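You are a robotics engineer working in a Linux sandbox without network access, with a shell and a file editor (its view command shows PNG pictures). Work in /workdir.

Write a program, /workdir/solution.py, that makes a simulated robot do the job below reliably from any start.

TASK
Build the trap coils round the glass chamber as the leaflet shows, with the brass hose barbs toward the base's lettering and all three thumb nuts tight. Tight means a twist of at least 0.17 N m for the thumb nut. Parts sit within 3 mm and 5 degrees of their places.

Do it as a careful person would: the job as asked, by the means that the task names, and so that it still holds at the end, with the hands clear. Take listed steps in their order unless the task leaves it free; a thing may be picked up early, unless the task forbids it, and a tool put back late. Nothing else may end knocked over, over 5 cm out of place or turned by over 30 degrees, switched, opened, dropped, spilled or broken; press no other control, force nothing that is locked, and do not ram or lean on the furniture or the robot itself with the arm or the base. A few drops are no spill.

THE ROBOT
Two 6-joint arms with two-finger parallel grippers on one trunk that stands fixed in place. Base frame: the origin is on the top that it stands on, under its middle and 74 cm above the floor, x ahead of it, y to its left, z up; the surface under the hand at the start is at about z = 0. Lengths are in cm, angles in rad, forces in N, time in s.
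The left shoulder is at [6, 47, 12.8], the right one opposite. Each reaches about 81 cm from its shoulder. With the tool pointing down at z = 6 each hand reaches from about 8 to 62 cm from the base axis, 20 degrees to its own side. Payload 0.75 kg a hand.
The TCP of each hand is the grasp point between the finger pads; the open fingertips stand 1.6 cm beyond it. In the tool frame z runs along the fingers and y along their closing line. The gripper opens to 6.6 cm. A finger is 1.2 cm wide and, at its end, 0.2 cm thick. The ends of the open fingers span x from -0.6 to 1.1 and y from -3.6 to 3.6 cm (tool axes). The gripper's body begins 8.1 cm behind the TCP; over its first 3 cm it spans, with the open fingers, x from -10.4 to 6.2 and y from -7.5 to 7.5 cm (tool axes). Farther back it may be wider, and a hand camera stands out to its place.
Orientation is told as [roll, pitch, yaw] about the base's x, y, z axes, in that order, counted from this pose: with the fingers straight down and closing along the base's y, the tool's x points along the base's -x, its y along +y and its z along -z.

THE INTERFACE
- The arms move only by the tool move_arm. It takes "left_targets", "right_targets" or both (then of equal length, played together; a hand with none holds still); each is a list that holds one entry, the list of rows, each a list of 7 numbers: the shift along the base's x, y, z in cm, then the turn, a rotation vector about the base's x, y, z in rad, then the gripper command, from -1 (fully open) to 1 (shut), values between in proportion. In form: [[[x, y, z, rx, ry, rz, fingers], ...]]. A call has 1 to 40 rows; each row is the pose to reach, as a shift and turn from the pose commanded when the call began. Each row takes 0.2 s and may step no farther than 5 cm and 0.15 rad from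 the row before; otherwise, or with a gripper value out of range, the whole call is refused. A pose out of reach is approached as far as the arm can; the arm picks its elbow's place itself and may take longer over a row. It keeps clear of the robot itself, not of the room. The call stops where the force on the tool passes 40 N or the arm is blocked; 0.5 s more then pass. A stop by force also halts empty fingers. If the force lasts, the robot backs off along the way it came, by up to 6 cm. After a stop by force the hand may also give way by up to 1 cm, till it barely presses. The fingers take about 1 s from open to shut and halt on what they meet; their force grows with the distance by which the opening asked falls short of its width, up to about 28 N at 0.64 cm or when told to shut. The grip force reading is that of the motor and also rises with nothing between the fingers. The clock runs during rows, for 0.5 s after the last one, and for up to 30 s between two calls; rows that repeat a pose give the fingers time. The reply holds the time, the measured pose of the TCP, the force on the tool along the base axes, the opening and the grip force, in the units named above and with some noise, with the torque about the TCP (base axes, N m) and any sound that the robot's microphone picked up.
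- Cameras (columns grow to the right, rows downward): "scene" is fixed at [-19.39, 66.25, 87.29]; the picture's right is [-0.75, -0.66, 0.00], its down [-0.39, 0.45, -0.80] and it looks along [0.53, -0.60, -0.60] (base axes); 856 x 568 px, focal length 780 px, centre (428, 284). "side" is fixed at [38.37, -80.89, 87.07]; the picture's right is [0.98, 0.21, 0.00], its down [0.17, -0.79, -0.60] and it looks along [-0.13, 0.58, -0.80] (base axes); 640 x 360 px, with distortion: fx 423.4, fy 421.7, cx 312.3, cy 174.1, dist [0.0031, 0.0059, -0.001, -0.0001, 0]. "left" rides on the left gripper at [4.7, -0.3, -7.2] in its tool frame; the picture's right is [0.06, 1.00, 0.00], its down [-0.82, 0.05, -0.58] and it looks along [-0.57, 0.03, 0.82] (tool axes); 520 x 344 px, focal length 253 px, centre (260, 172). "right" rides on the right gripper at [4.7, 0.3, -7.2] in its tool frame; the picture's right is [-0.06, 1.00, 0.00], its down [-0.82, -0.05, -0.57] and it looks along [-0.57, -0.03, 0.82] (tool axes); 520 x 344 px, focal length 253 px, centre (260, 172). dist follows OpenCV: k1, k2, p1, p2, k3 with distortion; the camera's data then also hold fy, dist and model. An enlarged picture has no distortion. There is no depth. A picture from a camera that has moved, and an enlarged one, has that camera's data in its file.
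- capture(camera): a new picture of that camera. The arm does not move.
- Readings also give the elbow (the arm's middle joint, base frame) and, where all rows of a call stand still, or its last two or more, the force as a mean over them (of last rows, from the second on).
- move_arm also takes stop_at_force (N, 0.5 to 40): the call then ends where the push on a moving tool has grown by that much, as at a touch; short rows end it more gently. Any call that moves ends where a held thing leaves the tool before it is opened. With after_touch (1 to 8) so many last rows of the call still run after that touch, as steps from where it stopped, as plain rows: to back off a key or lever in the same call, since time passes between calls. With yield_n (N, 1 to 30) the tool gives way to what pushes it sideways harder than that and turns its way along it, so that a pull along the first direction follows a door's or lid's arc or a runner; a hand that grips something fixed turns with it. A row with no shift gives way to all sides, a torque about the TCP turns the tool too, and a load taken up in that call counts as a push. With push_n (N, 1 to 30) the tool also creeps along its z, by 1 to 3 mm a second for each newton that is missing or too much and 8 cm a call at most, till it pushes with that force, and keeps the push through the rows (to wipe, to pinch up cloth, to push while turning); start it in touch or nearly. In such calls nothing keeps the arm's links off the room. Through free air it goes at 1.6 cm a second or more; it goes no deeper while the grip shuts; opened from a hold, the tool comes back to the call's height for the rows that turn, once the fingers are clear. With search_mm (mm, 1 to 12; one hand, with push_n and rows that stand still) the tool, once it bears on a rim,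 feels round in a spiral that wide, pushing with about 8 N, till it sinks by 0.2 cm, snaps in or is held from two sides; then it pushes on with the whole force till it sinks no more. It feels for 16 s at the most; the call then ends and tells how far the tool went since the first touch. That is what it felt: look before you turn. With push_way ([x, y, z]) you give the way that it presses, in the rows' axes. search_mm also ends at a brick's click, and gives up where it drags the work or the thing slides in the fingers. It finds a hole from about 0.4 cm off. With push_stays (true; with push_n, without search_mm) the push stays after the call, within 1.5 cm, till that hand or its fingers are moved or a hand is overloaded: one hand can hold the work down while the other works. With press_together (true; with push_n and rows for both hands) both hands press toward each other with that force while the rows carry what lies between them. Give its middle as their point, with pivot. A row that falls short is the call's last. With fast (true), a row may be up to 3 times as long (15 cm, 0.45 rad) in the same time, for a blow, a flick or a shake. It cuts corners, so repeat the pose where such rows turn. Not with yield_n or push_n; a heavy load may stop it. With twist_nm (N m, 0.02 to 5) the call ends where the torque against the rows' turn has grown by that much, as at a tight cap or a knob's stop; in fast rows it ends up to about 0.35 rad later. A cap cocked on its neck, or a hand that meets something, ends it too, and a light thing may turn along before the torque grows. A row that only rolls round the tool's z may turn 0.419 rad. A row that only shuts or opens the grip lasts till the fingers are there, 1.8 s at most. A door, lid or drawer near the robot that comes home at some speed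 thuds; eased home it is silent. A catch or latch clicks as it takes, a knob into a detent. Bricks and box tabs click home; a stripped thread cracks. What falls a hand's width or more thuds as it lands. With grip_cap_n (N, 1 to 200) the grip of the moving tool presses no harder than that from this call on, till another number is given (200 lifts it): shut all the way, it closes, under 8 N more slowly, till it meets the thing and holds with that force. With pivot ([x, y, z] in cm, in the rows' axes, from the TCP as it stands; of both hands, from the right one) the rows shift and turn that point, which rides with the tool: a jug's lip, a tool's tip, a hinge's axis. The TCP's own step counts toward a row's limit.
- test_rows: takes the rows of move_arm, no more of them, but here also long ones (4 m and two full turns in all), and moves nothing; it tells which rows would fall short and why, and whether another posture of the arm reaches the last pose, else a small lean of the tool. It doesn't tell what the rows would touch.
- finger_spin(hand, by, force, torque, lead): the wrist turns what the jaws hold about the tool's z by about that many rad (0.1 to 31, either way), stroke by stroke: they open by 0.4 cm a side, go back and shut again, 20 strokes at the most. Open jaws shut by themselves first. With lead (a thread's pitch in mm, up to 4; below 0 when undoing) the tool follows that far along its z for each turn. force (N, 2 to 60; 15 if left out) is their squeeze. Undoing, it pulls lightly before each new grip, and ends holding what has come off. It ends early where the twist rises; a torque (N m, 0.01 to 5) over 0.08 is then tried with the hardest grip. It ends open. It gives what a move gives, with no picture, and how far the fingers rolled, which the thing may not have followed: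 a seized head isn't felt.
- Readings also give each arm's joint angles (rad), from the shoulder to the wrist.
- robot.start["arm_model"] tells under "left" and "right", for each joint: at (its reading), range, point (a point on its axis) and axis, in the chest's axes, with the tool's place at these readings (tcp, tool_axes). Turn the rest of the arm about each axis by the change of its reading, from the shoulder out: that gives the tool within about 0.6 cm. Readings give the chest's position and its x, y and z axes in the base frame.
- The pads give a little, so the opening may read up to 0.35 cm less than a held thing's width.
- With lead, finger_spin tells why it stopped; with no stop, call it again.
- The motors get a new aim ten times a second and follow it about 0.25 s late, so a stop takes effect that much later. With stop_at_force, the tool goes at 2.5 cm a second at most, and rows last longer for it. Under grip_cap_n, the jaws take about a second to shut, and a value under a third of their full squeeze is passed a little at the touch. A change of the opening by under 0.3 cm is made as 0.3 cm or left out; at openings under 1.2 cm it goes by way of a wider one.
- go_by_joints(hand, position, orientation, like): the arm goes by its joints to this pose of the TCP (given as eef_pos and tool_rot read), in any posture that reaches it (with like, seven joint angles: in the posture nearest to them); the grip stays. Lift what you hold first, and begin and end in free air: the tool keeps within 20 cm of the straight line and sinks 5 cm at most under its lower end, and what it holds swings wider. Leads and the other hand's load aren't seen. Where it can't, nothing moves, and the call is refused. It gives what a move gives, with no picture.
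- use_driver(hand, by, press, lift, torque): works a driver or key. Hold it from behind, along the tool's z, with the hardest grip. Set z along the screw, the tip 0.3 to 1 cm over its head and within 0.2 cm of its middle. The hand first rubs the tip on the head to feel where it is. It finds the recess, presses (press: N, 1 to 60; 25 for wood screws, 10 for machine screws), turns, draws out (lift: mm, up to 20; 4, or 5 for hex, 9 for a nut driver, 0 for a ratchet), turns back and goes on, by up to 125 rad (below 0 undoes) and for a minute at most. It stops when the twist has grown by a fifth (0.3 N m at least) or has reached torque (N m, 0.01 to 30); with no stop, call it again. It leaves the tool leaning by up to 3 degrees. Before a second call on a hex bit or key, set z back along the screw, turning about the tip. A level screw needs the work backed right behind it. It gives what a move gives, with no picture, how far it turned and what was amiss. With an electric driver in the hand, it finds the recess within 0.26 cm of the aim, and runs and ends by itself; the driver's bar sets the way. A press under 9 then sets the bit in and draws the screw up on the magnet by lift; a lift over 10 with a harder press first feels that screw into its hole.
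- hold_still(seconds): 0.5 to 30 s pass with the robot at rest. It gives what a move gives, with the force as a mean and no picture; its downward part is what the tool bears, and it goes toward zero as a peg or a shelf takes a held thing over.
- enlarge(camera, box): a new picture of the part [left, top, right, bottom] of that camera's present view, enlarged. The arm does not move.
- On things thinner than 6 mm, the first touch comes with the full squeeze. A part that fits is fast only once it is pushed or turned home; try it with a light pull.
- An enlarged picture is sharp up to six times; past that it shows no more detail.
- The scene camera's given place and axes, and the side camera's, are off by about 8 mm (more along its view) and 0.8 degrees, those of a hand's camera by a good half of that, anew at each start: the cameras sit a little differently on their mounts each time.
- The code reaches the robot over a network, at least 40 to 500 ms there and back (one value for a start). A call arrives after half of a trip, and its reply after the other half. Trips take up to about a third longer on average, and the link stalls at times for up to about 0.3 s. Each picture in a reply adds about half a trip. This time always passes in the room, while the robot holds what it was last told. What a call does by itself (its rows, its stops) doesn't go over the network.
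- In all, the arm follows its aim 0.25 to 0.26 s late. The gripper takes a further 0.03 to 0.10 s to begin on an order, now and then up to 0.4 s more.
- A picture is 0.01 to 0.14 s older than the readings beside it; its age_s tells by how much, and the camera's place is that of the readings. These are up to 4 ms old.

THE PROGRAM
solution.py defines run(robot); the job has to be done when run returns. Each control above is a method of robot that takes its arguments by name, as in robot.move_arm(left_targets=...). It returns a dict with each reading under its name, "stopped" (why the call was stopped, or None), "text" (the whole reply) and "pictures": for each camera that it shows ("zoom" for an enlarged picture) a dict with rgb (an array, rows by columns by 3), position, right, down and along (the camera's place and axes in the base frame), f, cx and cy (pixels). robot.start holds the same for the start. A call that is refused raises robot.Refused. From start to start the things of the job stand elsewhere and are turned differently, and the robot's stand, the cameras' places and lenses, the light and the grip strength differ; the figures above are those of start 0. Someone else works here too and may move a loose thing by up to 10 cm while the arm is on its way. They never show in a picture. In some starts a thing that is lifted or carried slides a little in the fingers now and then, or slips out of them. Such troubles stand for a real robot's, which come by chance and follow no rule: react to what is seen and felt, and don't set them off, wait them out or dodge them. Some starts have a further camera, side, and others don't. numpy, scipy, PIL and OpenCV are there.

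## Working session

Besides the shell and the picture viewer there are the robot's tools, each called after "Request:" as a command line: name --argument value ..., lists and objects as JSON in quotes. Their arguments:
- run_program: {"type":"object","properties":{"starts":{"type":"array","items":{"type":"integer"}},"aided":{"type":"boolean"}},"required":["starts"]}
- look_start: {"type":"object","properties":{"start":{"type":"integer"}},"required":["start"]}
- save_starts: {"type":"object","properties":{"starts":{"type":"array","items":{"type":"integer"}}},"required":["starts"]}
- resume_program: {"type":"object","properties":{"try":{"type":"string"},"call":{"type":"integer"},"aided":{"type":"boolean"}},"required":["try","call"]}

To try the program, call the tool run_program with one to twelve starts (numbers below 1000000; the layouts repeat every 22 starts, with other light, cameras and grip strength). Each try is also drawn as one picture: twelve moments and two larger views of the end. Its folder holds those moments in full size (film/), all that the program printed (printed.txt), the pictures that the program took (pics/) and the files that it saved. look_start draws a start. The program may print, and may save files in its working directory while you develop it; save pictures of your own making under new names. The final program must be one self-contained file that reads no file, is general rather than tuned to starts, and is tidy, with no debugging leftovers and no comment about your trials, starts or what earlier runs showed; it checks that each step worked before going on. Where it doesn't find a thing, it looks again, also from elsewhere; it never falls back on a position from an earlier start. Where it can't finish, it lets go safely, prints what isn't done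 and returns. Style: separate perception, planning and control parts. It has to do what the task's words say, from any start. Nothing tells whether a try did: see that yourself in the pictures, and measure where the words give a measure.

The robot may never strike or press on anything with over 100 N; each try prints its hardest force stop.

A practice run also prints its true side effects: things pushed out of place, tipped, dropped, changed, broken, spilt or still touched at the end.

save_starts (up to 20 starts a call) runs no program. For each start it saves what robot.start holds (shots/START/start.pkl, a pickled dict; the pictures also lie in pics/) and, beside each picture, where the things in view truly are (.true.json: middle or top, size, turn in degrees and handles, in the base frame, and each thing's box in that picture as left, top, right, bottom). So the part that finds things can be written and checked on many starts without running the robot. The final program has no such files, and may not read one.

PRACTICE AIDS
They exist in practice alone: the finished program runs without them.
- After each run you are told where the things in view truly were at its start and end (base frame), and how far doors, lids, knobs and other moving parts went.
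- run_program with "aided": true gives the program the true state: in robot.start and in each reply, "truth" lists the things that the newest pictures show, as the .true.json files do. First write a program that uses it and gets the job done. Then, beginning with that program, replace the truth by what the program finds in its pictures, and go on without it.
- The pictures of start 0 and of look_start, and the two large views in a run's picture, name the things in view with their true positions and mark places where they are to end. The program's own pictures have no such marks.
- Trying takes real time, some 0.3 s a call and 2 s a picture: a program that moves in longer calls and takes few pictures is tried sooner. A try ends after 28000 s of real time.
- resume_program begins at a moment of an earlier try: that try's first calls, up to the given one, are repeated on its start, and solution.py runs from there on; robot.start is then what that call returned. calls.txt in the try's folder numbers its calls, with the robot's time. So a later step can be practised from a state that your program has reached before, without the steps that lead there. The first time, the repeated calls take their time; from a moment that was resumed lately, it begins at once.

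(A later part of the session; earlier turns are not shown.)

```bash
cd /workdir; cat src/g_worker.py src/h_task.py
```

```text
FINGERTIPS = np.array([0.0, 0.0, 1.0])      # in the tool's frame
STROKE = 2.85                               # the wrist rolls so far to either side
TIGHT = 0.17                                # N m


class Worker:
    """One arm's skills: to look round, to take a part, to set it down, to stack it, to turn a nut."""

    def __init__(self, robot, side, stand):
        self.hand = Hand(robot, side, stand)
        self.room, self.views = None, []
        self.part, self.held = None, None           # the part in the fingers and its pose in the tool's frame

    @property
    def planner(self):
        return Planner(self.hand.calibration, self.room)

    # ---- getting about
    def travel(self, q):
        planner = self.planner
        points = planner.outside(self.hand.width, 2.0)
        if self.part:
            points = np.vstack([points, apply(self.held, self.part.kind.shape.points[::4])])
        self.hand.follow(planner.route(self.hand.q, q, points, self.part), 12.0 if self.part else 18.0)

    def travel_to(self, T):
        q = self.hand.arm.joints(T, margin=0.0)
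        if q is None:
            raise Trouble("the place is out of reach")
        self.travel(q)

    def rise(self, height, speed=5.0, free=True):
        self.hand.follow(self.planner.ascent(self.hand.q, self.hand.tool[2, 3] + height, np.inf, np.zeros((1, 3)))[1:], speed, free)

    def park(self):
        self.travel(self.planner.resting())

    # ---- looking
    def look_round(self, twist=0.0):
        self.hand.open_to(Hand.FULL_OPENING)
        self.views = []
        for q in list(self.planner.sweep(twist)):
            self.travel(q)
            self.views.append(self.hand.look())

    def calibrate(self, count):
        """Looks at the base from so many sides to learn where the hand and its camera truly are."""
        hand, viewpoints = self.hand, self.planner.base_viewpoints()
        for _ in range(count + 4):
            if count == 0 or not viewpoints:
                break
            self.travel(viewpoints.pop(self.planner.most_telling(viewpoints, hand.q))[0])
            whole = hand.look()
            close = hand.look_closer(whole, 1.15 * BASE.points)
            fit = sight_base([whole, close], hand.calibration.doubt(whole.read))
            self.views.append(whole)
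            if fit.support > 0.6 and fit.count > 300:
                hand.calibration.add(whole.read, inverse(whole.camera) @ fit.T, 4 * fit.covariance)
                count -= 1
        if count > 1:
            raise Trouble(f"the {hand.side} hand's camera does not make out the base")

    def placed_views(self):
        for view in self.views:
            self.hand.place_view(view)
        return self.views

    def closer(self, whole, kind, T):
        """A view and an enlargement of it round a part."""
        middle = kind.height / 2 * UP
        close = self.hand.look_closer(whole, apply(T, middle + 1.25 * (kind.shape.points - middle)), 2.2 if kind is NUT else 3.0)
        close.blockers = whole.blockers
        return [whole, close]

    def stack_in_the_way(self, view):
        view.blockers += [(BASE, np.eye(4), -0.03)] + [(part.kind.shape, part.T, -0.03) for part in self.room.placed
                                                       if part.kind is not GLASS]
        return view

    def locate(self, kind, T, reach):
        """The pose of a part that should stand on the table near T."""
        whole = self.stack_in_the_way(self.hand.look())
        near = on_table(find_near(kind, whole, T, reach).T)
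        fit = fit_standing(kind, self.closer(whole, kind, near), near, 0.25)
        if fit.support < LEAST_SUPPORT:
            raise Trouble(f"the {kind.name} is no longer where it was")
        return on_table(fit.T) if kind.ring else upright(*fit.T[:2, 3], 0, yaw_of(T))

    def look_at_held(self, reach=0.3):
        """Measures how the part sits in the fingers; returns the view."""
        kind, whole = self.part.kind, self.stack_in_the_way(self.hand.look())
        T = self.hand.tool @ self.held
        fit = fit_held(kind, self.closer(whole, kind, T), T, reach)
        if fit.support < LEAST_SUPPORT or not self.holding():
            raise Trouble(f"the {kind.name} does not sit in the fingers as it should")
        self.held = inverse(self.hand.tool) @ fit.T
        return whole

    def look_at_stacked(self, kind, T, lifts=(0, 0.4, 0.9)):
        whole = self.stack_in_the_way(self.hand.look())
        return fit_stacked(kind, self.closer(whole, kind, T), T, lifts)

    def base_as_seen(self, view):
        """The base's pose as a view past the held part shows it: the calibration's last small error."""
        view.blockers = [entry for entry in view.blockers if entry[0] is not BASE] + [(self.part.kind.shape, self.hand.tool @ self.held, 0.1)]
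        fit = sight_base([view], self.hand.calibration.doubt(view.read) / 4)
        return fit.T if fit.support > 0.6 and fit.count > 60 else np.eye(4)

    # ---- taking and letting go
    def holding(self):
        return bool(self.part) and -0.3 < self.hand.width - HANDLING[self.part.kind].width < 0.25

    def take(self, plan):
        hand, part, kind, grip = self.hand, plan.part, plan.part.kind, plan.grip.T
        hand.open_to(HANDLING[kind].opening)
        self.travel_to(shifted(plan.start @ grip, Planner.LOOK_FROM * UP))
        T = self.locate(kind, plan.start, 1.5)
        above = kind.height + 0.8 - apply(grip, (0, 0, 1.6))[2]
        hand.straight(shifted(T @ grip, above * UP))
        hand.settle(shifted(T @ grip, above * UP), FINGERTIPS, limits(1, 1.5, 0.12, 0.3))
        part.T = T = self.locate(kind, T, 0.6)
        self.close_on(part, T, grip)
        self.rise(4.0)
        self.look_at_held(0.5)
        self.room.loose.remove(part)

    def close_on(self, part, T, grip):
        hand = self.hand
        hand.straight(shifted(T @ grip, 0.15 * UP), 4.0)
        hand.settle(T @ grip, FINGERTIPS, limits(0.8, 1.2, 0.08, 0.08), tries=8)
        self.part, self.held = part, inverse(hand.tool) @ T
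        hand.shut(HANDLING[part.kind].force)
        if not self.holding():
            raise Trouble(f"the fingers closed to {hand.width:.1f} cm, which is not the {part.kind.name}'s width")

    def let_go(self):
        """Opens the fingers a little and draws them off the part."""
        kind, tips = self.part.kind, apply(self.hand.tool, (0, 0, 1.6))
        top = (self.hand.tool @ self.held)[2, 3] + kind.height
        self.hand.open_to(HANDLING[kind].release)
        self.part = None
        self.rise(max(top - tips[2], 0) + 3.0, 4.0)

    def level(self, T):
        """The pose T for the held part; a round part keeps the turn that it has in the fingers."""
        if self.part.kind.ring:
            return T
        R = (self.hand.tool @ self.held)[:3, :3]
        return pose(rot_between(R[:, 2], T[:3, 2]) @ R, T[:3, 3])

    def set_down(self, end):
        """Stands the held part on the mat."""
        hand, part = self.hand, self.part
        self.travel_to(shifted(end, 2.0 * UP) @ inverse(self.held))
        self.look_at_held()
        end = self.level(end)
        hand.settle(shifted(end, 0.5 * UP) @ inverse(self.held), self.held[:3, 3], limits(1, 3, 0.3, 0.15))
        hand.nudge(shifted(end, -0.1 * UP) @ inverse(self.held), self.held[:3, 3], limits(2, 3, 0.15, 0.1), free=False)
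        part.T = on_table(hand.tool @ self.held)
        self.let_go()
        self.room.loose.append(part)
        part.T = self.locate(part.kind, part.T, 1.0)

    def back_off(self, other):
        """Gets clear after a trouble: sets down what is still held, and goes to rest."""
        hand = self.hand
        if self.holding():
            if np.abs((hand.tool @ self.held)[:2, 3]).max() < BASE_HALF:
                self.rise(max(ROD_TOP + 1.5 - (hand.tool @ self.held)[2, 3], 1.0), 3.0, free=False)
            if self.part in self.room.loose:
                self.room.loose.remove(self.part)
            end = self.planner.put_away(self.part, self.held, other)
            if end is not None:
                self.set_down(end)
        if hand.fingers > 0.9 and hand.width > 0.2:
            hand.open_to(hand.width + 0.9)
        self.part = None
        if hand.tool[2, 3] < Planner.HIGH - 4:
            self.rise(3.0, 4.0, free=False)
        if np.abs(hand.q - self.planner.resting()).max() > 0.1 and self.views:
            self.park()

    # ---- stacking
    def enter(self, seat, end):
        """Starts the held part onto its rods or into the socket; returns end as it is now seen."""
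        hand = self.hand
        clear = max([seat.entry] + [part.T[2, 3] + part.kind.height for part in self.room.placed]) + 1.4
        self.travel_to(at_height(end, clear) @ inverse(self.held))
        for aside in ((0, 0), (0, 0), (0.08, 0), (-0.04, 0.07), (-0.04, -0.07)):
            seen = self.level(self.base_as_seen(self.look_at_held()) @ end)
            hover = shifted(at_height(seen, seat.entry + 0.35), (*aside, 0))
            hand.settle(hover @ inverse(self.held), self.held[:3, 3], limits(0.6, 0.4 if seat.kind.ring else 3, 0.05, 0.15))
            for depth in (0.8, 0.8):
                hand.nudge(at_height(hover, seat.entry - depth) @ inverse(self.held), self.held[:3, 3], limits(3, 1, 0.06, 0.1), free=False)
                if (hand.tool @ self.held)[2, 3] < seat.entry - 0.45:
                    break
            self.look_at_held()
            entered = hand.tool @ self.held
            if entered[2, 3] < seat.entry - 0.4 and tilt_of(entered) < 4 * DEG:
                return seen
            self.rise(seat.entry + 0.9 - entered[2, 3], 3.0, free=False)
        raise Trouble(f"the {seat.kind.name} does not go in")

    def lower(self, end):
        """Slides the held part down to end, in short steps so that a jam is felt early."""
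        hand, jams = self.hand, 0
        while jams < 3:
            height = (hand.tool @ self.held)[2, 3]
            if height < end[2, 3] + 0.2:
                return
            goal = at_height(end, max(height - 2.5, end[2, 3]))
            hand.straight(goal @ inverse(self.held), 4.0, free=False)
            jams += (hand.tool @ self.held)[2, 3] > goal[2, 3] + 0.2

    def stack(self, seat, end):
        self.lower(self.enter(seat, end))
        self.let_go()
        fit = self.look_at_stacked(seat.kind, shifted(end, -seat.let_go * UP))
        if not seat.is_filled_by(fit):
            raise Trouble(f"the {seat.kind.name} has not come to rest in its place")

    def finds_filled(self, seat):
        self.hand.open_to(Hand.FULL_OPENING)
        self.travel_to(self.planner.over_seat(seat))
        return seat.is_filled_by(self.look_at_stacked(seat.kind, seat.T))

    # ---- turning nuts
    def reach_round_nut(self, seat, height, roll, middle):
        """Puts the open fingers round a nut on its rod, with the wrist at this roll; returns the nut's height."""
        hand = self.hand
        goal = self.planner.over_nut(at_height(seat.T, height), roll, middle)
        if np.linalg.norm(hand.tool[:3, 3] - goal[:3, 3]) > 1.0:
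            hand.open_to(HANDLING[NUT].release)
            self.travel_to(shifted(goal, 2.5 * UP))
            hand.settle(shifted(goal, 1.8 * UP), FINGERTIPS, limits(1, 5, 0.12, 0.3))
        else:
            hand.roll(roll - hand.q[5])
        fit = self.look_at_stacked(NUT, at_height(seat.T, height), (0, -0.3, 0.3))
        if fit.support < 0.4:
            raise Trouble("there is no thumb nut on the rod")
        hand.settle(self.planner.over_nut(fit.T, roll, middle), FINGERTIPS, limits(0.8, 5, 0.06, 0.08), tries=8)
        return fit.T[2, 3]

    def run_down(self, seat):
        """Spins a nut down its thread, with a light grip, till it meets the plate."""
        hand, heights = self.hand, [seat.T[2, 3] + seat.let_go]
        for _ in range(14):
            heights.append(self.reach_round_nut(seat, heights[-1], -STROKE, 0.0))
            hand.shut(10)
            try:
                hand.roll(2 * STROKE, twist_nm=0.1)
                met = len(heights) > 3 and heights[-1] > heights[-3] - 0.04
            except Stopped:
                met = True
            hand.open_to(HANDLING[NUT].release)
            if met and heights[-1] < seat.T[2, 3] + 0.17:
                return
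        raise Trouble("the thumb nut does not run down its thread")

    def tighten(self, seat):
        """Turns a seated nut with the hardest grip till the twist rises no more; returns the twist reached."""
        hand, best = self.hand, 0.0
        for _ in range(5):
            self.reach_round_nut(seat, seat.T[2, 3], -0.9, 0.0)
            friction = np.mean([self.turn_a_little() for _ in range(5)][1:])
            self.reach_round_nut(seat, seat.T[2, 3], hand.q[5], 0.2)
            hand.shut(200)
            width, twists = hand.width, [0.0]
            while len(twists) < 9 and twists[-1] < 0.29 and hand.width > width - 0.06:
                twists.append(self.turn_a_little() - friction)
                if len(twists) > 3 and max(twists) > 0.13 and max(twists[-2:]) < max(twists[:-2]) + 0.01:
                    break
            hand.open_to(HANDLING[NUT].release)
            best = max(best, np.mean(np.sort(twists)[-2:]))
            if best > TIGHT + 0.04:
                break
        return best

    def turn_a_little(self):
        self.hand.roll(0.09)
        return self.hand.twist


# ======================================================================================
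# THE TASK
# ======================================================================================
def locate_robot(robot):
    """The pose of the robot's frame in the frame of the kit's base."""
    for picture in pictures_of_the_table(robot):
        base = find_base(View(picture))
        if base is not None:
            return inverse(base)
    raise Trouble("the kit's base is nowhere to be seen")


def pictures_of_the_table(robot):
    """The fixed cameras' pictures and then, only if they are asked for, the hands' from all round."""
    for camera in ("scene", "side"):
        if camera in robot.start["pictures"]:
            yield robot.start["pictures"][camera]
    for side in ("right", "left"):
        worker = Worker(robot, side, np.eye(4))
        first = worker.hand.q
        for q in list(worker.planner.sweep()):
            worker.travel(q)
            picture = robot.capture(camera=side)["pictures"][side]
            worker.travel(first)
            yield picture


class Build:
    """Works through the leaflet. The arm nearer to the base builds; the other hands it far parts."""

    TRIES = 7
    AWKWARD = 3.0                           # a plan that costs more is worth a change of grip or of hands

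    def __init__(self, robot, steps):
        stand = locate_robot(robot)
        workers = [Worker(robot, side, stand) for side in ("right", "left")]
        self.main, self.helper = sorted(workers, key=lambda worker: np.linalg.norm(worker.planner.shoulder))
        self.steps, self.placed, self.loose, self.room = steps, [], [], None

    # ---- knowing the table
    def get_to_know(self, worker):
        """Looks round from above, then calibrates the arm from as near the base as is safe."""
        worker.look_round()
        worker.calibrate(2)
        self.map_table(find_parts=worker is self.main)
        worker.calibrate(7)
        self.map_table(find_parts=worker is self.main)

    def map_table(self, find_parts):
        if find_parts:
            self.loose = Survey(self.main.placed_views()).parts()
        survey = Survey(self.main.placed_views() + self.helper.placed_views())
        self.room = self.main.room = self.helper.room = Room(survey, self.loose, self.placed)

    def candidates(self, kind):
        """The loose parts of a kind, as many of them as are still wanted."""
        wanted = sum(seat.kind is kind for seat in self.steps) - sum(part.kind is kind for part in self.placed)
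        return [part for part in self.loose if part.kind is kind][:wanted]

    # ---- one step of the leaflet
    def plan_for(self, seat):
        plans = (self.main.planner.to_seat(part, seat) for part in self.candidates(seat.kind))
        return min(filter(None, plans), key=lambda plan: plan.cost, default=None)

    def relay(self, kind, to_beat):
        """Sets a part down where it is easier to take, if that can be done for less than to_beat."""
        parts, workers = self.candidates(kind), [self.main]
        if any(self.helper.planner.distance_to(part) < self.main.planner.distance_to(part) for part in parts):
            workers.append(self.helper)
            if not self.helper.hand.calibration.sights:
                self.main.park()
                self.get_to_know(self.helper)
                self.helper.park()
        options = [(worker.planner.transfer(part, worker.planner.roomy_spots(kind, self.main.planner, part), 3.0), worker)
                   for worker in workers for part in parts]
        plan, worker = min((option for option in options if option[0]), key=lambda option: option[0].cost, default=(None, None))
        if plan is None or plan.cost > to_beat:
            return
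        if worker is self.helper:
            self.main.park()
        worker.take(plan)
        worker.set_down(plan.end)
        if worker is self.helper:
            self.helper.park()

    def fill(self, seat):
        if not self.candidates(seat.kind):
            raise Trouble(f"no {seat.kind.name} is to be seen on the table")
        plan = self.plan_for(seat)
        if plan is None or plan.cost > self.AWKWARD:
            self.relay(seat.kind, plan.cost - 1.0 if plan else np.inf)
            plan = self.plan_for(seat)
        if plan is None:
            raise Trouble(f"there is no free way to take a {seat.kind.name}")
        self.main.take(plan)
        self.main.stack(seat, plan.end)

    def recover(self, seat, attempt):
        """Frees the hands and looks at everything afresh; tells whether the seat is filled after all."""
        for worker in (self.helper, self.main):
            worker.back_off(self.main.planner)
        if self.main.finds_filled(seat):
            return True
        self.main.look_round(twist=(0, 8, -8)[attempt % 3] * DEG)
        self.map_table(find_parts=True)
        return False

    def do_step(self, seat):
        troubled = False
        for attempt in range(self.TRIES):
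            try:
                if not (troubled and self.recover(seat, attempt - 1)):
                    self.fill(seat)
                return
            except Trouble as trouble:
                print(f"{seat.name}: {trouble}")
                troubled = True
        raise Trouble(f"the {seat.name} could not be placed")

    def insist(self, action, seat):
        """Does something to a nut on its rod, beginning again from above after a trouble."""
        for _ in range(3):
            try:
                return action(seat)
            except Trouble as trouble:
                print(f"{seat.name}: {trouble}")
                self.main.back_off(self.main.planner)
        raise Trouble(f"{seat.name} could not be turned home")

    def carry_out(self, still_to_do):
        self.get_to_know(self.main)
        for seat in self.steps:
            self.do_step(seat)
            if seat.kind is NUT:
                self.insist(self.main.run_down, seat)
                self.insist(self.main.tighten, seat)
                self.main.rise(4.0)
            self.placed.append(Part(seat.kind, seat.T))
            still_to_do.remove(f"place the {seat.name}")
        for seat in self.steps:
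            if seat.kind is NUT:
                nut = self.placed.pop(-3)
                twist = self.insist(self.main.tighten, seat)
                self.main.rise(4.0)
                self.placed.append(nut)
                print(f"{seat.name}: twist {twist:.2f} N m")
                if twist >= TIGHT:
                    still_to_do.remove(f"tighten {seat.name}")

    def clear_hands(self):
        for worker in (self.helper, self.main):
            for _ in range(3):
                try:
                    worker.back_off(self.main.planner)
                    break
                except Trouble as trouble:
                    print(f"clearing the {worker.hand.side} hand: {trouble}")


def run(robot):
    steps = leaflet_steps()
    still_to_do = ([f"place the {seat.name}" for seat in steps]
                   + [f"tighten {seat.name}" for seat in steps if seat.kind is NUT])
    build = None
    try:
        build = Build(robot, steps)
        build.carry_out(still_to_do)
    except (Trouble, robot.Refused) as trouble:
        print(f"Stopping: {trouble}")
    if build:
        build.clear_hands()
    print("Not done: " + "; ".join(still_to_do) if still_to_do else "The stack is built and its three nuts are tight.")
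```

```bash
cd /workdir; cat src/b_edges.py src/b2_shapes.py src/c_calib.py
```

```text
# ======================================================================================
# PERCEPTION: shapes, pictures and fitting the one to the other
# ======================================================================================
class Shape:
    """A rigid thing: the edges that a camera can see on it and the solids that hide them."""

    def __init__(self):
        self.points, self.tangents, self.weights = np.zeros((0, 3)), np.zeros((0, 3)), np.zeros(0)
        self.barrels, self.tubes, self.hulls = [], [], []

    def add_edge(self, points, tangents, weight):
        self.points = np.vstack([self.points, points])
        self.tangents = np.vstack([self.tangents, tangents])
        self.weights = np.r_[self.weights, np.full(len(points), weight)]

    def circle(self, x, y, z, radius, count, weight=1.0, span=(0, 2 * np.pi)):
        a = span[0] + (np.arange(count) + 0.5) / count * (span[1] - span[0])
        c, s, o = np.cos(a), np.sin(a), np.zeros(count)
        self.add_edge(np.c_[x + radius * c, y + radius * s, o + z], np.c_[-s, c, o], weight)

    def line(self, a, b, count, weight=1.0):
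        a, b = np.asarray(a, float), np.asarray(b, float)
        share = (np.arange(count)[:, None] + 0.5) / count
        self.add_edge(a + share * (b - a), np.tile(unit(b - a), (count, 1)), weight)

    def barrel(self, a, b, radius, count, weight=1.0):
        """A round side from a to b, whose outline depends on where it is seen from."""
        self.barrels.append((np.asarray(a, float), np.asarray(b, float), radius, count, weight))

    def tube(self, x, y, low, high, inner, outer):
        self.tubes.append((x, y, low, high, inner, outer))

    def box(self, low, high, turn=0.0):
        normals = np.vstack([np.eye(3), -np.eye(3)]) @ rot_z(turn).T
        self.hulls.append((normals, np.r_[high, -np.asarray(low, float)]))

    def hull(self, points):
        planes = np.unique(ConvexHull(points).equations.round(6), axis=0)
        self.hulls.append((planes[:, :3], -planes[:, 3]))

    def edges(self, eye):
        """Points, tangents and weights of all edges as seen from eye, hidden or not."""
        points, tangents, weights = [self.points], [self.tangents], [self.weights]
        for a, b, radius, count, weight in self.barrels:
            axis = unit(b - a)
            toward = eye - a - axis * ((eye - a) @ axis)
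            cos = min(radius / max(np.linalg.norm(toward), 1e-6), 1.0)
            toward = unit(toward)
            aside = np.cross(axis, toward) * np.sqrt(1 - cos * cos)
            spine = a + (np.arange(count)[:, None] + 0.5) / count * (b - a)
            for side in (-1, 1):
                points.append(spine + radius * (cos * toward + side * aside))
                tangents.append(np.tile(axis, (count, 1)))
                weights.append(np.full(count, weight))
        return np.vstack(points), np.vstack(tangents), np.concatenate(weights)

    def hides(self, points, eye, grow=-0.03):
        """Which points lie in or behind this thing's solids, these grown by so much."""
        ray = eye - points
        ray = np.where(np.abs(ray) < 1e-9, 1e-9, ray)
        hidden = np.zeros(len(points), bool)
        flat = ray[:, 0] ** 2 + ray[:, 1] ** 2
        for x, y, low, high, inner, outer in self.tubes:
            ta, tb = (low - grow - points[:, 2]) / ray[:, 2], (high + grow - points[:, 2]) / ray[:, 2]
            t0, t1 = np.maximum(np.minimum(ta, tb), 0), np.minimum(np.maximum(ta, tb), 1)
            dx, dy = points[:, 0] - x, points[:, 1] - y
            nearest = np.clip(-(dx * ray[:, 0] + dy * ray[:, 1]) / flat, t0, t1)
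            r0, r1, least = (np.hypot(dx + t * ray[:, 0], dy + t * ray[:, 1]) for t in (t0, t1, nearest))
            hidden |= (t0 < t1) & (least < outer + grow) & (np.maximum(r0, r1) > inner - grow)
        for normals, offsets in self.hulls:
            rate = ray @ normals.T
            rate = np.where(np.abs(rate) < 1e-9, 1e-9, rate)
            t = (offsets + grow - points @ normals.T) / rate
            enter = np.max(np.where(rate < 0, t, 0), axis=1)
            leave = np.min(np.where(rate > 0, t, 1), axis=1)
            hidden |= np.maximum(enter, 0) < np.minimum(leave, 1)
        return hidden

    def distance(self, points):
        """About how far the points are from this thing's solids; less than 0 within them."""
        least = np.full(len(points), np.inf)
        for x, y, low, high, inner, outer in self.tubes:
            radius = np.hypot(points[:, 0] - x, points[:, 1] - y)
            aside = np.maximum(radius - outer, inner - radius if inner else -outer)
            above = np.maximum(points[:, 2] - high, low - points[:, 2])
            least = np.minimum(least, np.where(np.minimum(aside, above) > 0, np.hypot(aside, above), np.maximum(aside, above)))
        for normals, offsets in self.hulls:
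            least = np.minimum(least, np.max(points @ normals.T - offsets, axis=1))
        return least


class View:
    """A picture together with its camera's pose (x right, y down, z along the view)."""

    def __init__(self, picture, camera=None):
        self.rgb = np.ascontiguousarray(picture["rgb"][..., :3])
        self.f = float(picture["f"])
        self.centre = np.array([picture["cx"], picture["cy"]], float) - 0.5
        self.size = np.array(self.rgb.shape[1::-1])
        self.camera = self.camera_of(picture) if camera is None else camera
        self.blockers = []                    # (shape, pose, allowance) of what may stand in the way
        self.tone = cv2.GaussianBlur(16 * np.sqrt(self.rgb.astype(np.float32) + 8), (0, 0), 0.8)
        steps = np.linalg.norm(self.tone[::3, 2:] - self.tone[::3, :-2], axis=2) / 2
        self.grain = max(float(np.percentile(steps, 40)), 0.35)

    @staticmethod
    def camera_of(picture):
        axes = np.array([picture[k] for k in ("right", "down", "along")], float).T
        return pose(Rotation.from_matrix(axes).as_matrix(), picture["position"])

    def project(self, points):
        local = apply(inverse(self.camera), points)
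        return self.centre + self.f * local[..., :2] / np.maximum(local[..., 2:], 1e-3)

    def rays(self, pixels):
        flat = (np.asarray(pixels, float) - self.centre) / self.f
        return np.concatenate([flat, np.ones_like(flat[..., :1])], -1) @ self.camera[:3, :3].T

    def on_level(self, pixels, height):
        """Where the pixels' rays meet the level plane at this height."""
        eye, rays = self.camera[:3, 3], self.rays(pixels)
        return eye + rays * ((height - eye[2]) / np.minimum(rays[..., 2:], -1e-3))

    def contains(self, pixels, margin=2):
        return np.all((pixels >= margin) & (pixels <= self.size - 1 - margin), axis=-1)

    def sample(self, image, pixels):
        grid = np.asarray(pixels, np.float32).reshape(len(pixels), -1, 2)
        values = cv2.remap(image, grid, None, cv2.INTER_LINEAR, borderMode=cv2.BORDER_REPLICATE)
        return values.reshape(pixels.shape[:-1] + image.shape[2:])

    def edges_near(self, pixels, normals, reach):
        """Offsets and strengths (0 to 1) of the picture's edges along each normal."""
        steps = np.arange(-np.ceil(reach) - 2, np.ceil(reach) + 2.5)
        line = pixels[:, None] + steps[None, :, None] * normals[:, None]
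        along = 1.3 * np.c_[-normals[:, 1], normals[:, 0]][:, None]
        before, middle, after = (self.sample(self.tone, line + k * along) for k in (-1, 0, 1))
        profile = (before + middle + after) / 3
        slope = np.linalg.norm(profile[:, 2:] - profile[:, :-2], axis=2) / 2
        askew = np.linalg.norm(after - before, axis=2)[:, 2:-2] / 2.6
        a, b, c = slope[:, :-2], slope[:, 1:-1], slope[:, 2:]
        peak = (b > a) & (b >= c) & (b > 2.2 * self.grain) & (askew < 0.45 * b + self.grain)
        peak &= self.contains(line[:, 2:-2])
        offsets = steps[2:-2] + 0.5 * (a - c) / np.minimum(a - 2 * b + c, -1e-6)
        strength = np.where(peak, b * b / (b * b + (5 * self.grain) ** 2), 0)
        strength *= (b / np.maximum(slope.max(axis=1, keepdims=True), 1e-6)) ** 0.25
        best = np.argsort(-strength, axis=1)[:, :4]
        return np.take_along_axis(offsets, best, 1), np.take_along_axis(strength, best, 1)


class Outline:
    """The edges of a shape that one view should show when the shape is at pose T."""

    def __init__(self, shape, T, view, blockers=()):
        self.view = view
        eye = view.camera[:3, 3]
        own_eye = apply(inverse(T), eye)
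        points, tangents, weights = shape.edges(own_eye)
        placed = apply(T, points)
        pixels = view.project(placed)
        keep = view.contains(pixels, 3) & ((placed - eye) @ view.camera[:3, 2] > 1.0)
        keep[keep] = ~shape.hides(points[keep], own_eye)
        for other, place, grow in [*view.blockers, *blockers]:
            back = inverse(place)
            keep[keep] = ~other.hides(apply(back, placed[keep]), apply(back, eye), grow)
        self.index = np.flatnonzero(keep)
        self.points, self.weights, self.pixels = points[keep], weights[keep], pixels[keep]
        along = unit(view.project(apply(T, self.points + 0.01 * tangents[keep])) - self.pixels)
        self.normals = np.c_[-along[:, 1], along[:, 0]]
        self.scale = view.f / max(np.linalg.norm(own_eye - points.mean(axis=0)), 1.0)    # px per cm

    def search(self, reach):
        self.reach = reach
        self.offsets, self.strengths = self.view.edges_near(self.pixels, self.normals, reach)

    def linearise(self, T):
        """How far each point has moved along its normal, and the slope of that by a step of T."""
        M = inverse(self.view.camera) @ T
        local = apply(M, self.points)
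        depth = np.maximum(local[:, 2:], 1e-3)
        flat = local[:, :2] / depth
        moved = np.sum((self.view.centre + self.view.f * flat - self.pixels) * self.normals, axis=1)
        by_point = np.c_[self.normals, -np.sum(flat * self.normals, axis=1)] * (self.view.f / depth)
        by_shift = by_point @ M[:3, :3]
        return moved, np.c_[np.cross(self.points, by_shift), by_shift]

    def match(self, moved, width):
        """Residual and weight of the likeliest picture edge for each point."""
        gaps = self.offsets - moved[:, None]
        likely = self.strengths / (1 + (gaps / width) ** 2) ** 2
        rows, best = np.arange(len(gaps)), np.argmax(likely, axis=1)
        return gaps[rows, best], likely[rows, best] * self.weights


class Fit:
    """A fitted pose, its covariance, and the share of expected edges that were found."""

    def __init__(self, T, covariance, support, count):
        self.T, self.covariance, self.support, self.count = T, covariance, support, count
        self.spread = np.sqrt(np.diag(covariance))


def spread(turn, shift):
    """Covariance of a pose from the standard deviations of its turn and its shift."""
    return np.diag(np.r_[np.broadcast_to(turn, 3), np.broadcast_to(shift, 3)] ** 2)


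def fit_shape(shape, views, start, prior, reach, blockers=(), mean=None):
    """Moves the shape from start, by about reach (cm) at most, till its edges lie on the views'."""
    mean = start if mean is None else mean
    T, stiffness = start, np.linalg.inv(prior)
    information, outlines = stiffness, []
    for stage in (reach, reach / 2.2, reach / 5, 0.0):
        outlines = [o for o in (Outline(shape, T, v, blockers) for v in views) if len(o.points)]
        for outline in outlines:
            outline.search(min(max(stage * outline.scale, 3.0), 60.0))
        for narrowing in (0.7, 0.5, 0.35, 0.25, 0.25):
            information, pull = stiffness.copy(), -stiffness @ difference(mean, T)
            for outline in outlines:
                moved, slope = outline.linearise(T)
                width = narrowing * outline.reach
                gaps, weights = outline.match(moved, width)
                weighted = slope * (weights / (0.6 + 0.5 * width) ** 2)[:, None]
                information += weighted.T @ slope
                pull += weighted.T @ gaps
            T = nudged(T, np.linalg.solve(information, pull))
    found = expected = 0.0
    for outline in outlines:
        gaps = np.abs(outline.offsets - outline.linearise(T)[0][:, None])
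        close = gaps < max(1.0, min(0.03 * outline.scale, 2.5))
        found += outline.weights @ np.any(close & (outline.strengths > 0.15), axis=1)
        expected += outline.weights.sum()
    return Fit(T, np.linalg.inv(information), found / max(expected, 1e-6), expected)


def slide_shape(shape, view, T, reach, blockers=(), keep=3):
    """Poses at which the shape's outline, slid over the picture by up to reach (cm), fits best."""
    outline = Outline(shape, T, view, blockers)
    if len(outline.points) < 8:
        return []
    shrink = min(1.0, 22 / (reach * outline.scale), 40 / outline.scale) if reach < 1.5 else min(1.0, 45 / (reach * outline.scale))
    tone = cv2.resize(view.tone, None, fx=shrink, fy=shrink, interpolation=cv2.INTER_AREA)
    gx, gy = (cv2.Sobel(tone, cv2.CV_32F, *order, scale=1 / 8) for order in ((1, 0), (0, 1)))
    xx, xy, yy = ((a * b).sum(axis=2) for a, b in ((gx, gx), (gx, gy), (gy, gy)))
    norm = xx + yy + (5 * view.grain) ** 2
    field = cv2.GaussianBlur(np.dstack([(xx - yy) / norm, 2 * xy / norm, 0.3 * (xx + yy) / norm]), (0, 0), 0.7)
    span = int(np.ceil(reach * outline.scale * shrink))
    field = cv2.copyMakeBorder(field, span + 1, span + 1, span + 1, span + 1, cv2.BORDER_CONSTANT)
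    score = np.zeros((2 * span + 1, 2 * span + 1), np.float32)
    corners = np.round((outline.pixels + 0.5) * shrink - 0.5).astype(int) + 1
    for (u, v), (nx, ny), weight in zip(corners, outline.normals, outline.weights):
        window = field[v:v + 2 * span + 1, u:u + 2 * span + 1]
        score += window @ np.float32([nx * nx - ny * ny, 2 * nx * ny, 1]) * weight
    score /= outline.weights.sum()
    peaks = np.argwhere(score >= cv2.dilate(score, np.ones((5, 5), np.uint8)))
    peaks = sorted(peaks, key=lambda p: -score[p[0], p[1]])[:keep]
    middle = apply(T, outline.points.mean(axis=0))
    depth = (middle - view.camera[:3, 3]) @ view.camera[:3, 2]
    axes = view.camera[:3, :2] * (depth / view.f / shrink)
    return [(float(score[v, u]), shifted(T, axes @ np.array([u - span, v - span]))) for v, u in peaks]


# The kit's measures. Each part's frame has its origin in the middle of its underside; on the base
# and the rings x points to a rod or an ear, and the lettering and the hose barbs lie toward -x.
BASE_HALF, BASE_TOP, SOCKET_TOP = 7.0, 1.0, 1.97
ROD_RADIUS, ROD_TOP = 0.29, 11.87
RODS = np.array([5.2 * heading(k * 120 * DEG) for k in range(3)])
RING_INNER, RING_OUTER, EAR_RADIUS, BARB_ASIDE = 2.2, 4.1, 0.85, 0.9
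BARBS = np.array([(x, y, 0.55) for x in (-4.6, -4.9, -5.2, -5.5) for y in (-BARB_ASIDE, BARB_ASIDE)])


def base_shape(rods_from=BASE_TOP):
    shape, a = Shape(), BASE_HALF - 0.02
    corners = [(a, a), (-a, a), (-a, -a), (a, -a)]
    for here, there in zip(corners, corners[1:] + corners[:1]):
        shape.line((*here, BASE_TOP), (*there, BASE_TOP), 30)
        shape.circle(*np.sign(here) * 6.1, BASE_TOP + 0.05, 0.43, 8, 0.3)
    shape.box((-a, -a, 0), (a, a, BASE_TOP))
    for x, y, _ in RODS:
        shape.barrel((x, y, rods_from), (x, y, ROD_TOP - 0.2), ROD_RADIUS - 0.01, 20)
        shape.circle(x, y, ROD_TOP, 0.2, 8)
        shape.tube(x, y, BASE_TOP, ROD_TOP - 0.12, 0, ROD_RADIUS - 0.01)
    for radius in (1.29, 1.7):
        shape.circle(0, 0, SOCKET_TOP, radius, 24, 0.7)
    shape.tube(0, 0, BASE_TOP, SOCKET_TOP, 1.29, 1.7)
    return shape


def ring_shape(height, barbs):
    shape = Shape()
    for z, weight in ((height, 1.0), (0.0, 0.5)):
        shape.circle(0, 0, z, RING_INNER, 36, weight)
        for k, (x, y, _) in enumerate(RODS):
            ear = k * 120 * DEG
            shape.circle(0, 0, z, RING_OUTER, 20, weight, (ear + 0.11, ear + 120 * DEG - 0.11))
            shape.circle(x, y, z, EAR_RADIUS, 16, weight, (ear - 2.5, ear + 2.5))
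    shape.tube(0, 0, 0, height, RING_INNER, RING_OUTER)
    for k, (x, y, _) in enumerate(RODS):
        shape.circle(x, y, height - 0.12, 0.34, 10)
        shape.barrel((x, y, 0), (x, y, height), EAR_RADIUS, 4, 0.6)
        shape.tube(x, y, 0, height, 0.46, EAR_RADIUS)
        shape.tube(x, y, 0, height - 0.12, 0.34, EAR_RADIUS)
        shape.box((4.0, -0.4, 0), (4.6, 0.4, height), k * 120 * DEG)
    for y in (-BARB_ASIDE, BARB_ASIDE) if barbs else ():
        shape.barrel((-4.7, y, 0.5), (-5.8, y, 0.5), 0.28, 4, 0.5)
        shape.box((-5.9, y - 0.25, 0.25), (-4.0, y + 0.25, 0.75))
    return shape


def spacer_shape():
    shape = Shape()
    shape.circle(0, 0, 3.6, 0.7, 24)
    shape.circle(0, 0, 3.48, 0.34, 16)
    shape.circle(0, 0, 0, 0.7, 24)
    shape.barrel((0, 0, 0), (0, 0, 3.6), 0.7, 18)
    shape.tube(0, 0, 0, 3.6, 0.46, 0.7)
    shape.tube(0, 0, 0, 3.48, 0.34, 0.7)
    return shape


def nut_shape():
    shape = Shape()
    shape.circle(0, 0, 1.3, 1.215, 48)
    shape.circle(0, 0, 0.4, 1.215, 48, 0.7)
    shape.circle(0, 0, 1.3, 0.325, 20)
    shape.barrel((0, 0, 0.4), (0, 0, 1.3), 1.24, 5)
    shape.tube(0, 0, 0.4, 1.3, 0.325, 1.215)
    return shape


def glass_shape():
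    shape = Shape()
    shape.circle(0, 0, 7.0, 0.8, 20)
    shape.circle(0, 0, 6.8, 1.0, 20)
    shape.barrel((0, 0, 1.2), (0, 0, 6.8), 1.0, 20, 0.7)
    shape.circle(0, 0, 1.2, 1.245, 24)
    shape.circle(0, 0, 0, 1.245, 24)
    shape.barrel((0, 0, 0), (0, 0, 1.2), 1.245, 6)
    shape.tube(0, 0, 0, 1.2, 0, 1.245)
    shape.tube(0, 0, 1.2, 6.8, 0, 1.0)
    return shape


def finger_shape(opening):
    """Both fingers, in the tool's frame."""
    shape = Shape()
    wedge = [(-0.25, 0.85, 0.2, 1.6), (-1.0, 2.0, 2.45, -4.0)]          # x from, x to, thickness, z
    carriage = [(-1.0, 2.0, 4.0, -3.9), (-1.6, 2.2, 4.0, -8.0)]
    for side, sections in itertools.product((-1, 1), (wedge, carriage)):
        shape.hull([(x, side * (opening / 2 + y), z) for x0, x1, thick, z in sections
                    for x in (x0, x1) for y in (0, thick)])
    return shape


class Kind:
    """A sort of part. Its symmetry tells in how many turns about its axis it looks the same."""

    def __init__(self, name, shape, height, radius, symmetry):
        self.name, self.shape, self.height, self.radius = name, shape, height, radius
        self.ring = symmetry <= 3
        self.turns = [upright(0, 0, 0, 2 * np.pi * k / symmetry) for k in range(symmetry)]


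BASE = base_shape()
PLATE = Kind("cooling plate", ring_shape(1.0, barbs=True), 1.0, 6.05, 1)
COIL = Kind("coil", ring_shape(1.8, barbs=False), 1.8, 6.05, 3)
GLASS = Kind("glass chamber", glass_shape(), 7.0, 1.25, 24)
SPACER = Kind("spacer", spacer_shape(), 3.6, 0.7, 24)
NUT = Kind("thumb nut", nut_shape(), 1.3, 1.25, 24)
LEAST_SUPPORT = 0.5                         # share of a shape's edges that have to be seen to trust a fit


class Calibration:
    """The errors of an arm's joint readings, of its camera's mount and of its stand, worked out
    from sights of the kit's base, whose frame is the one that everything is told in."""

    PRIOR = np.r_[[0.4 * DEG] * 3, [2.5 * DEG] * 3, [0.45 * DEG] * 3, [0.45] * 3,
                  0.5 * DEG, 0.5 * DEG, 2.0 * DEG, 2.0, 2.0, 0.3]

    def __init__(self, arm, start, stand):
        self.arm, self.given_stand = arm, stand
        self.given_mount = inverse(arm.read_pose(start)) @ View.camera_of(start["pictures"][arm.side])
        self.values, self.covariance = np.zeros(18), np.diag(self.PRIOR ** 2)
        self.sights = []

    @property
    def offsets(self):
        return self.values[:6]

    @property
    def mount(self):
        return nudged(self.given_mount, self.values[6:12])

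    @property
    def stand(self):
        return nudged(np.eye(4), self.values[12:]) @ self.given_stand

    def read_joints(self, picture):
        return self.arm.joints(View.camera_of(picture) @ inverse(self.given_mount), strict=False)

    def camera(self, read):
        return self.stand @ self.arm.tool(read + self.offsets) @ self.mount

    def slopes(self, read):
        """How the base, as the camera sees it, moves with each of the values."""
        kept, seen, columns = self.values, inverse(self.camera(read)), []
        for step in np.eye(18) * 1e-5:
            self.values = kept + step
            columns.append(difference(seen, inverse(self.camera(read))) / 1e-5)
        self.values = kept
        return np.array(columns).T

    def doubt(self, read):
        """Covariance of the base's pose, as the camera should see it."""
        slopes = self.slopes(read)
        return slopes @ self.covariance @ slopes.T + spread(0.15 * DEG, 0.06)

    def add(self, read, seen, covariance):
        """Takes in one more sight: the base's pose in the camera's frame at these readings."""
        self.sights.append((read, seen, np.linalg.inv(covariance + spread(0.05 * DEG, 0.02))))
        for _ in range(3 if len(self.sights) < 8 else 1):
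            information = np.diag(self.PRIOR ** -2.0)
            pull = -information @ self.values
            for read, seen, stiffness in self.sights:
                slopes, gap = self.slopes(read), difference(inverse(self.camera(read)), seen)
                weighted = stiffness / (1 + gap @ stiffness @ gap / 30) @ slopes
                information = information + slopes.T @ weighted
                pull = pull + weighted.T @ gap
            self.covariance = np.linalg.inv(information)
            self.values = self.values + self.covariance @ pull
```

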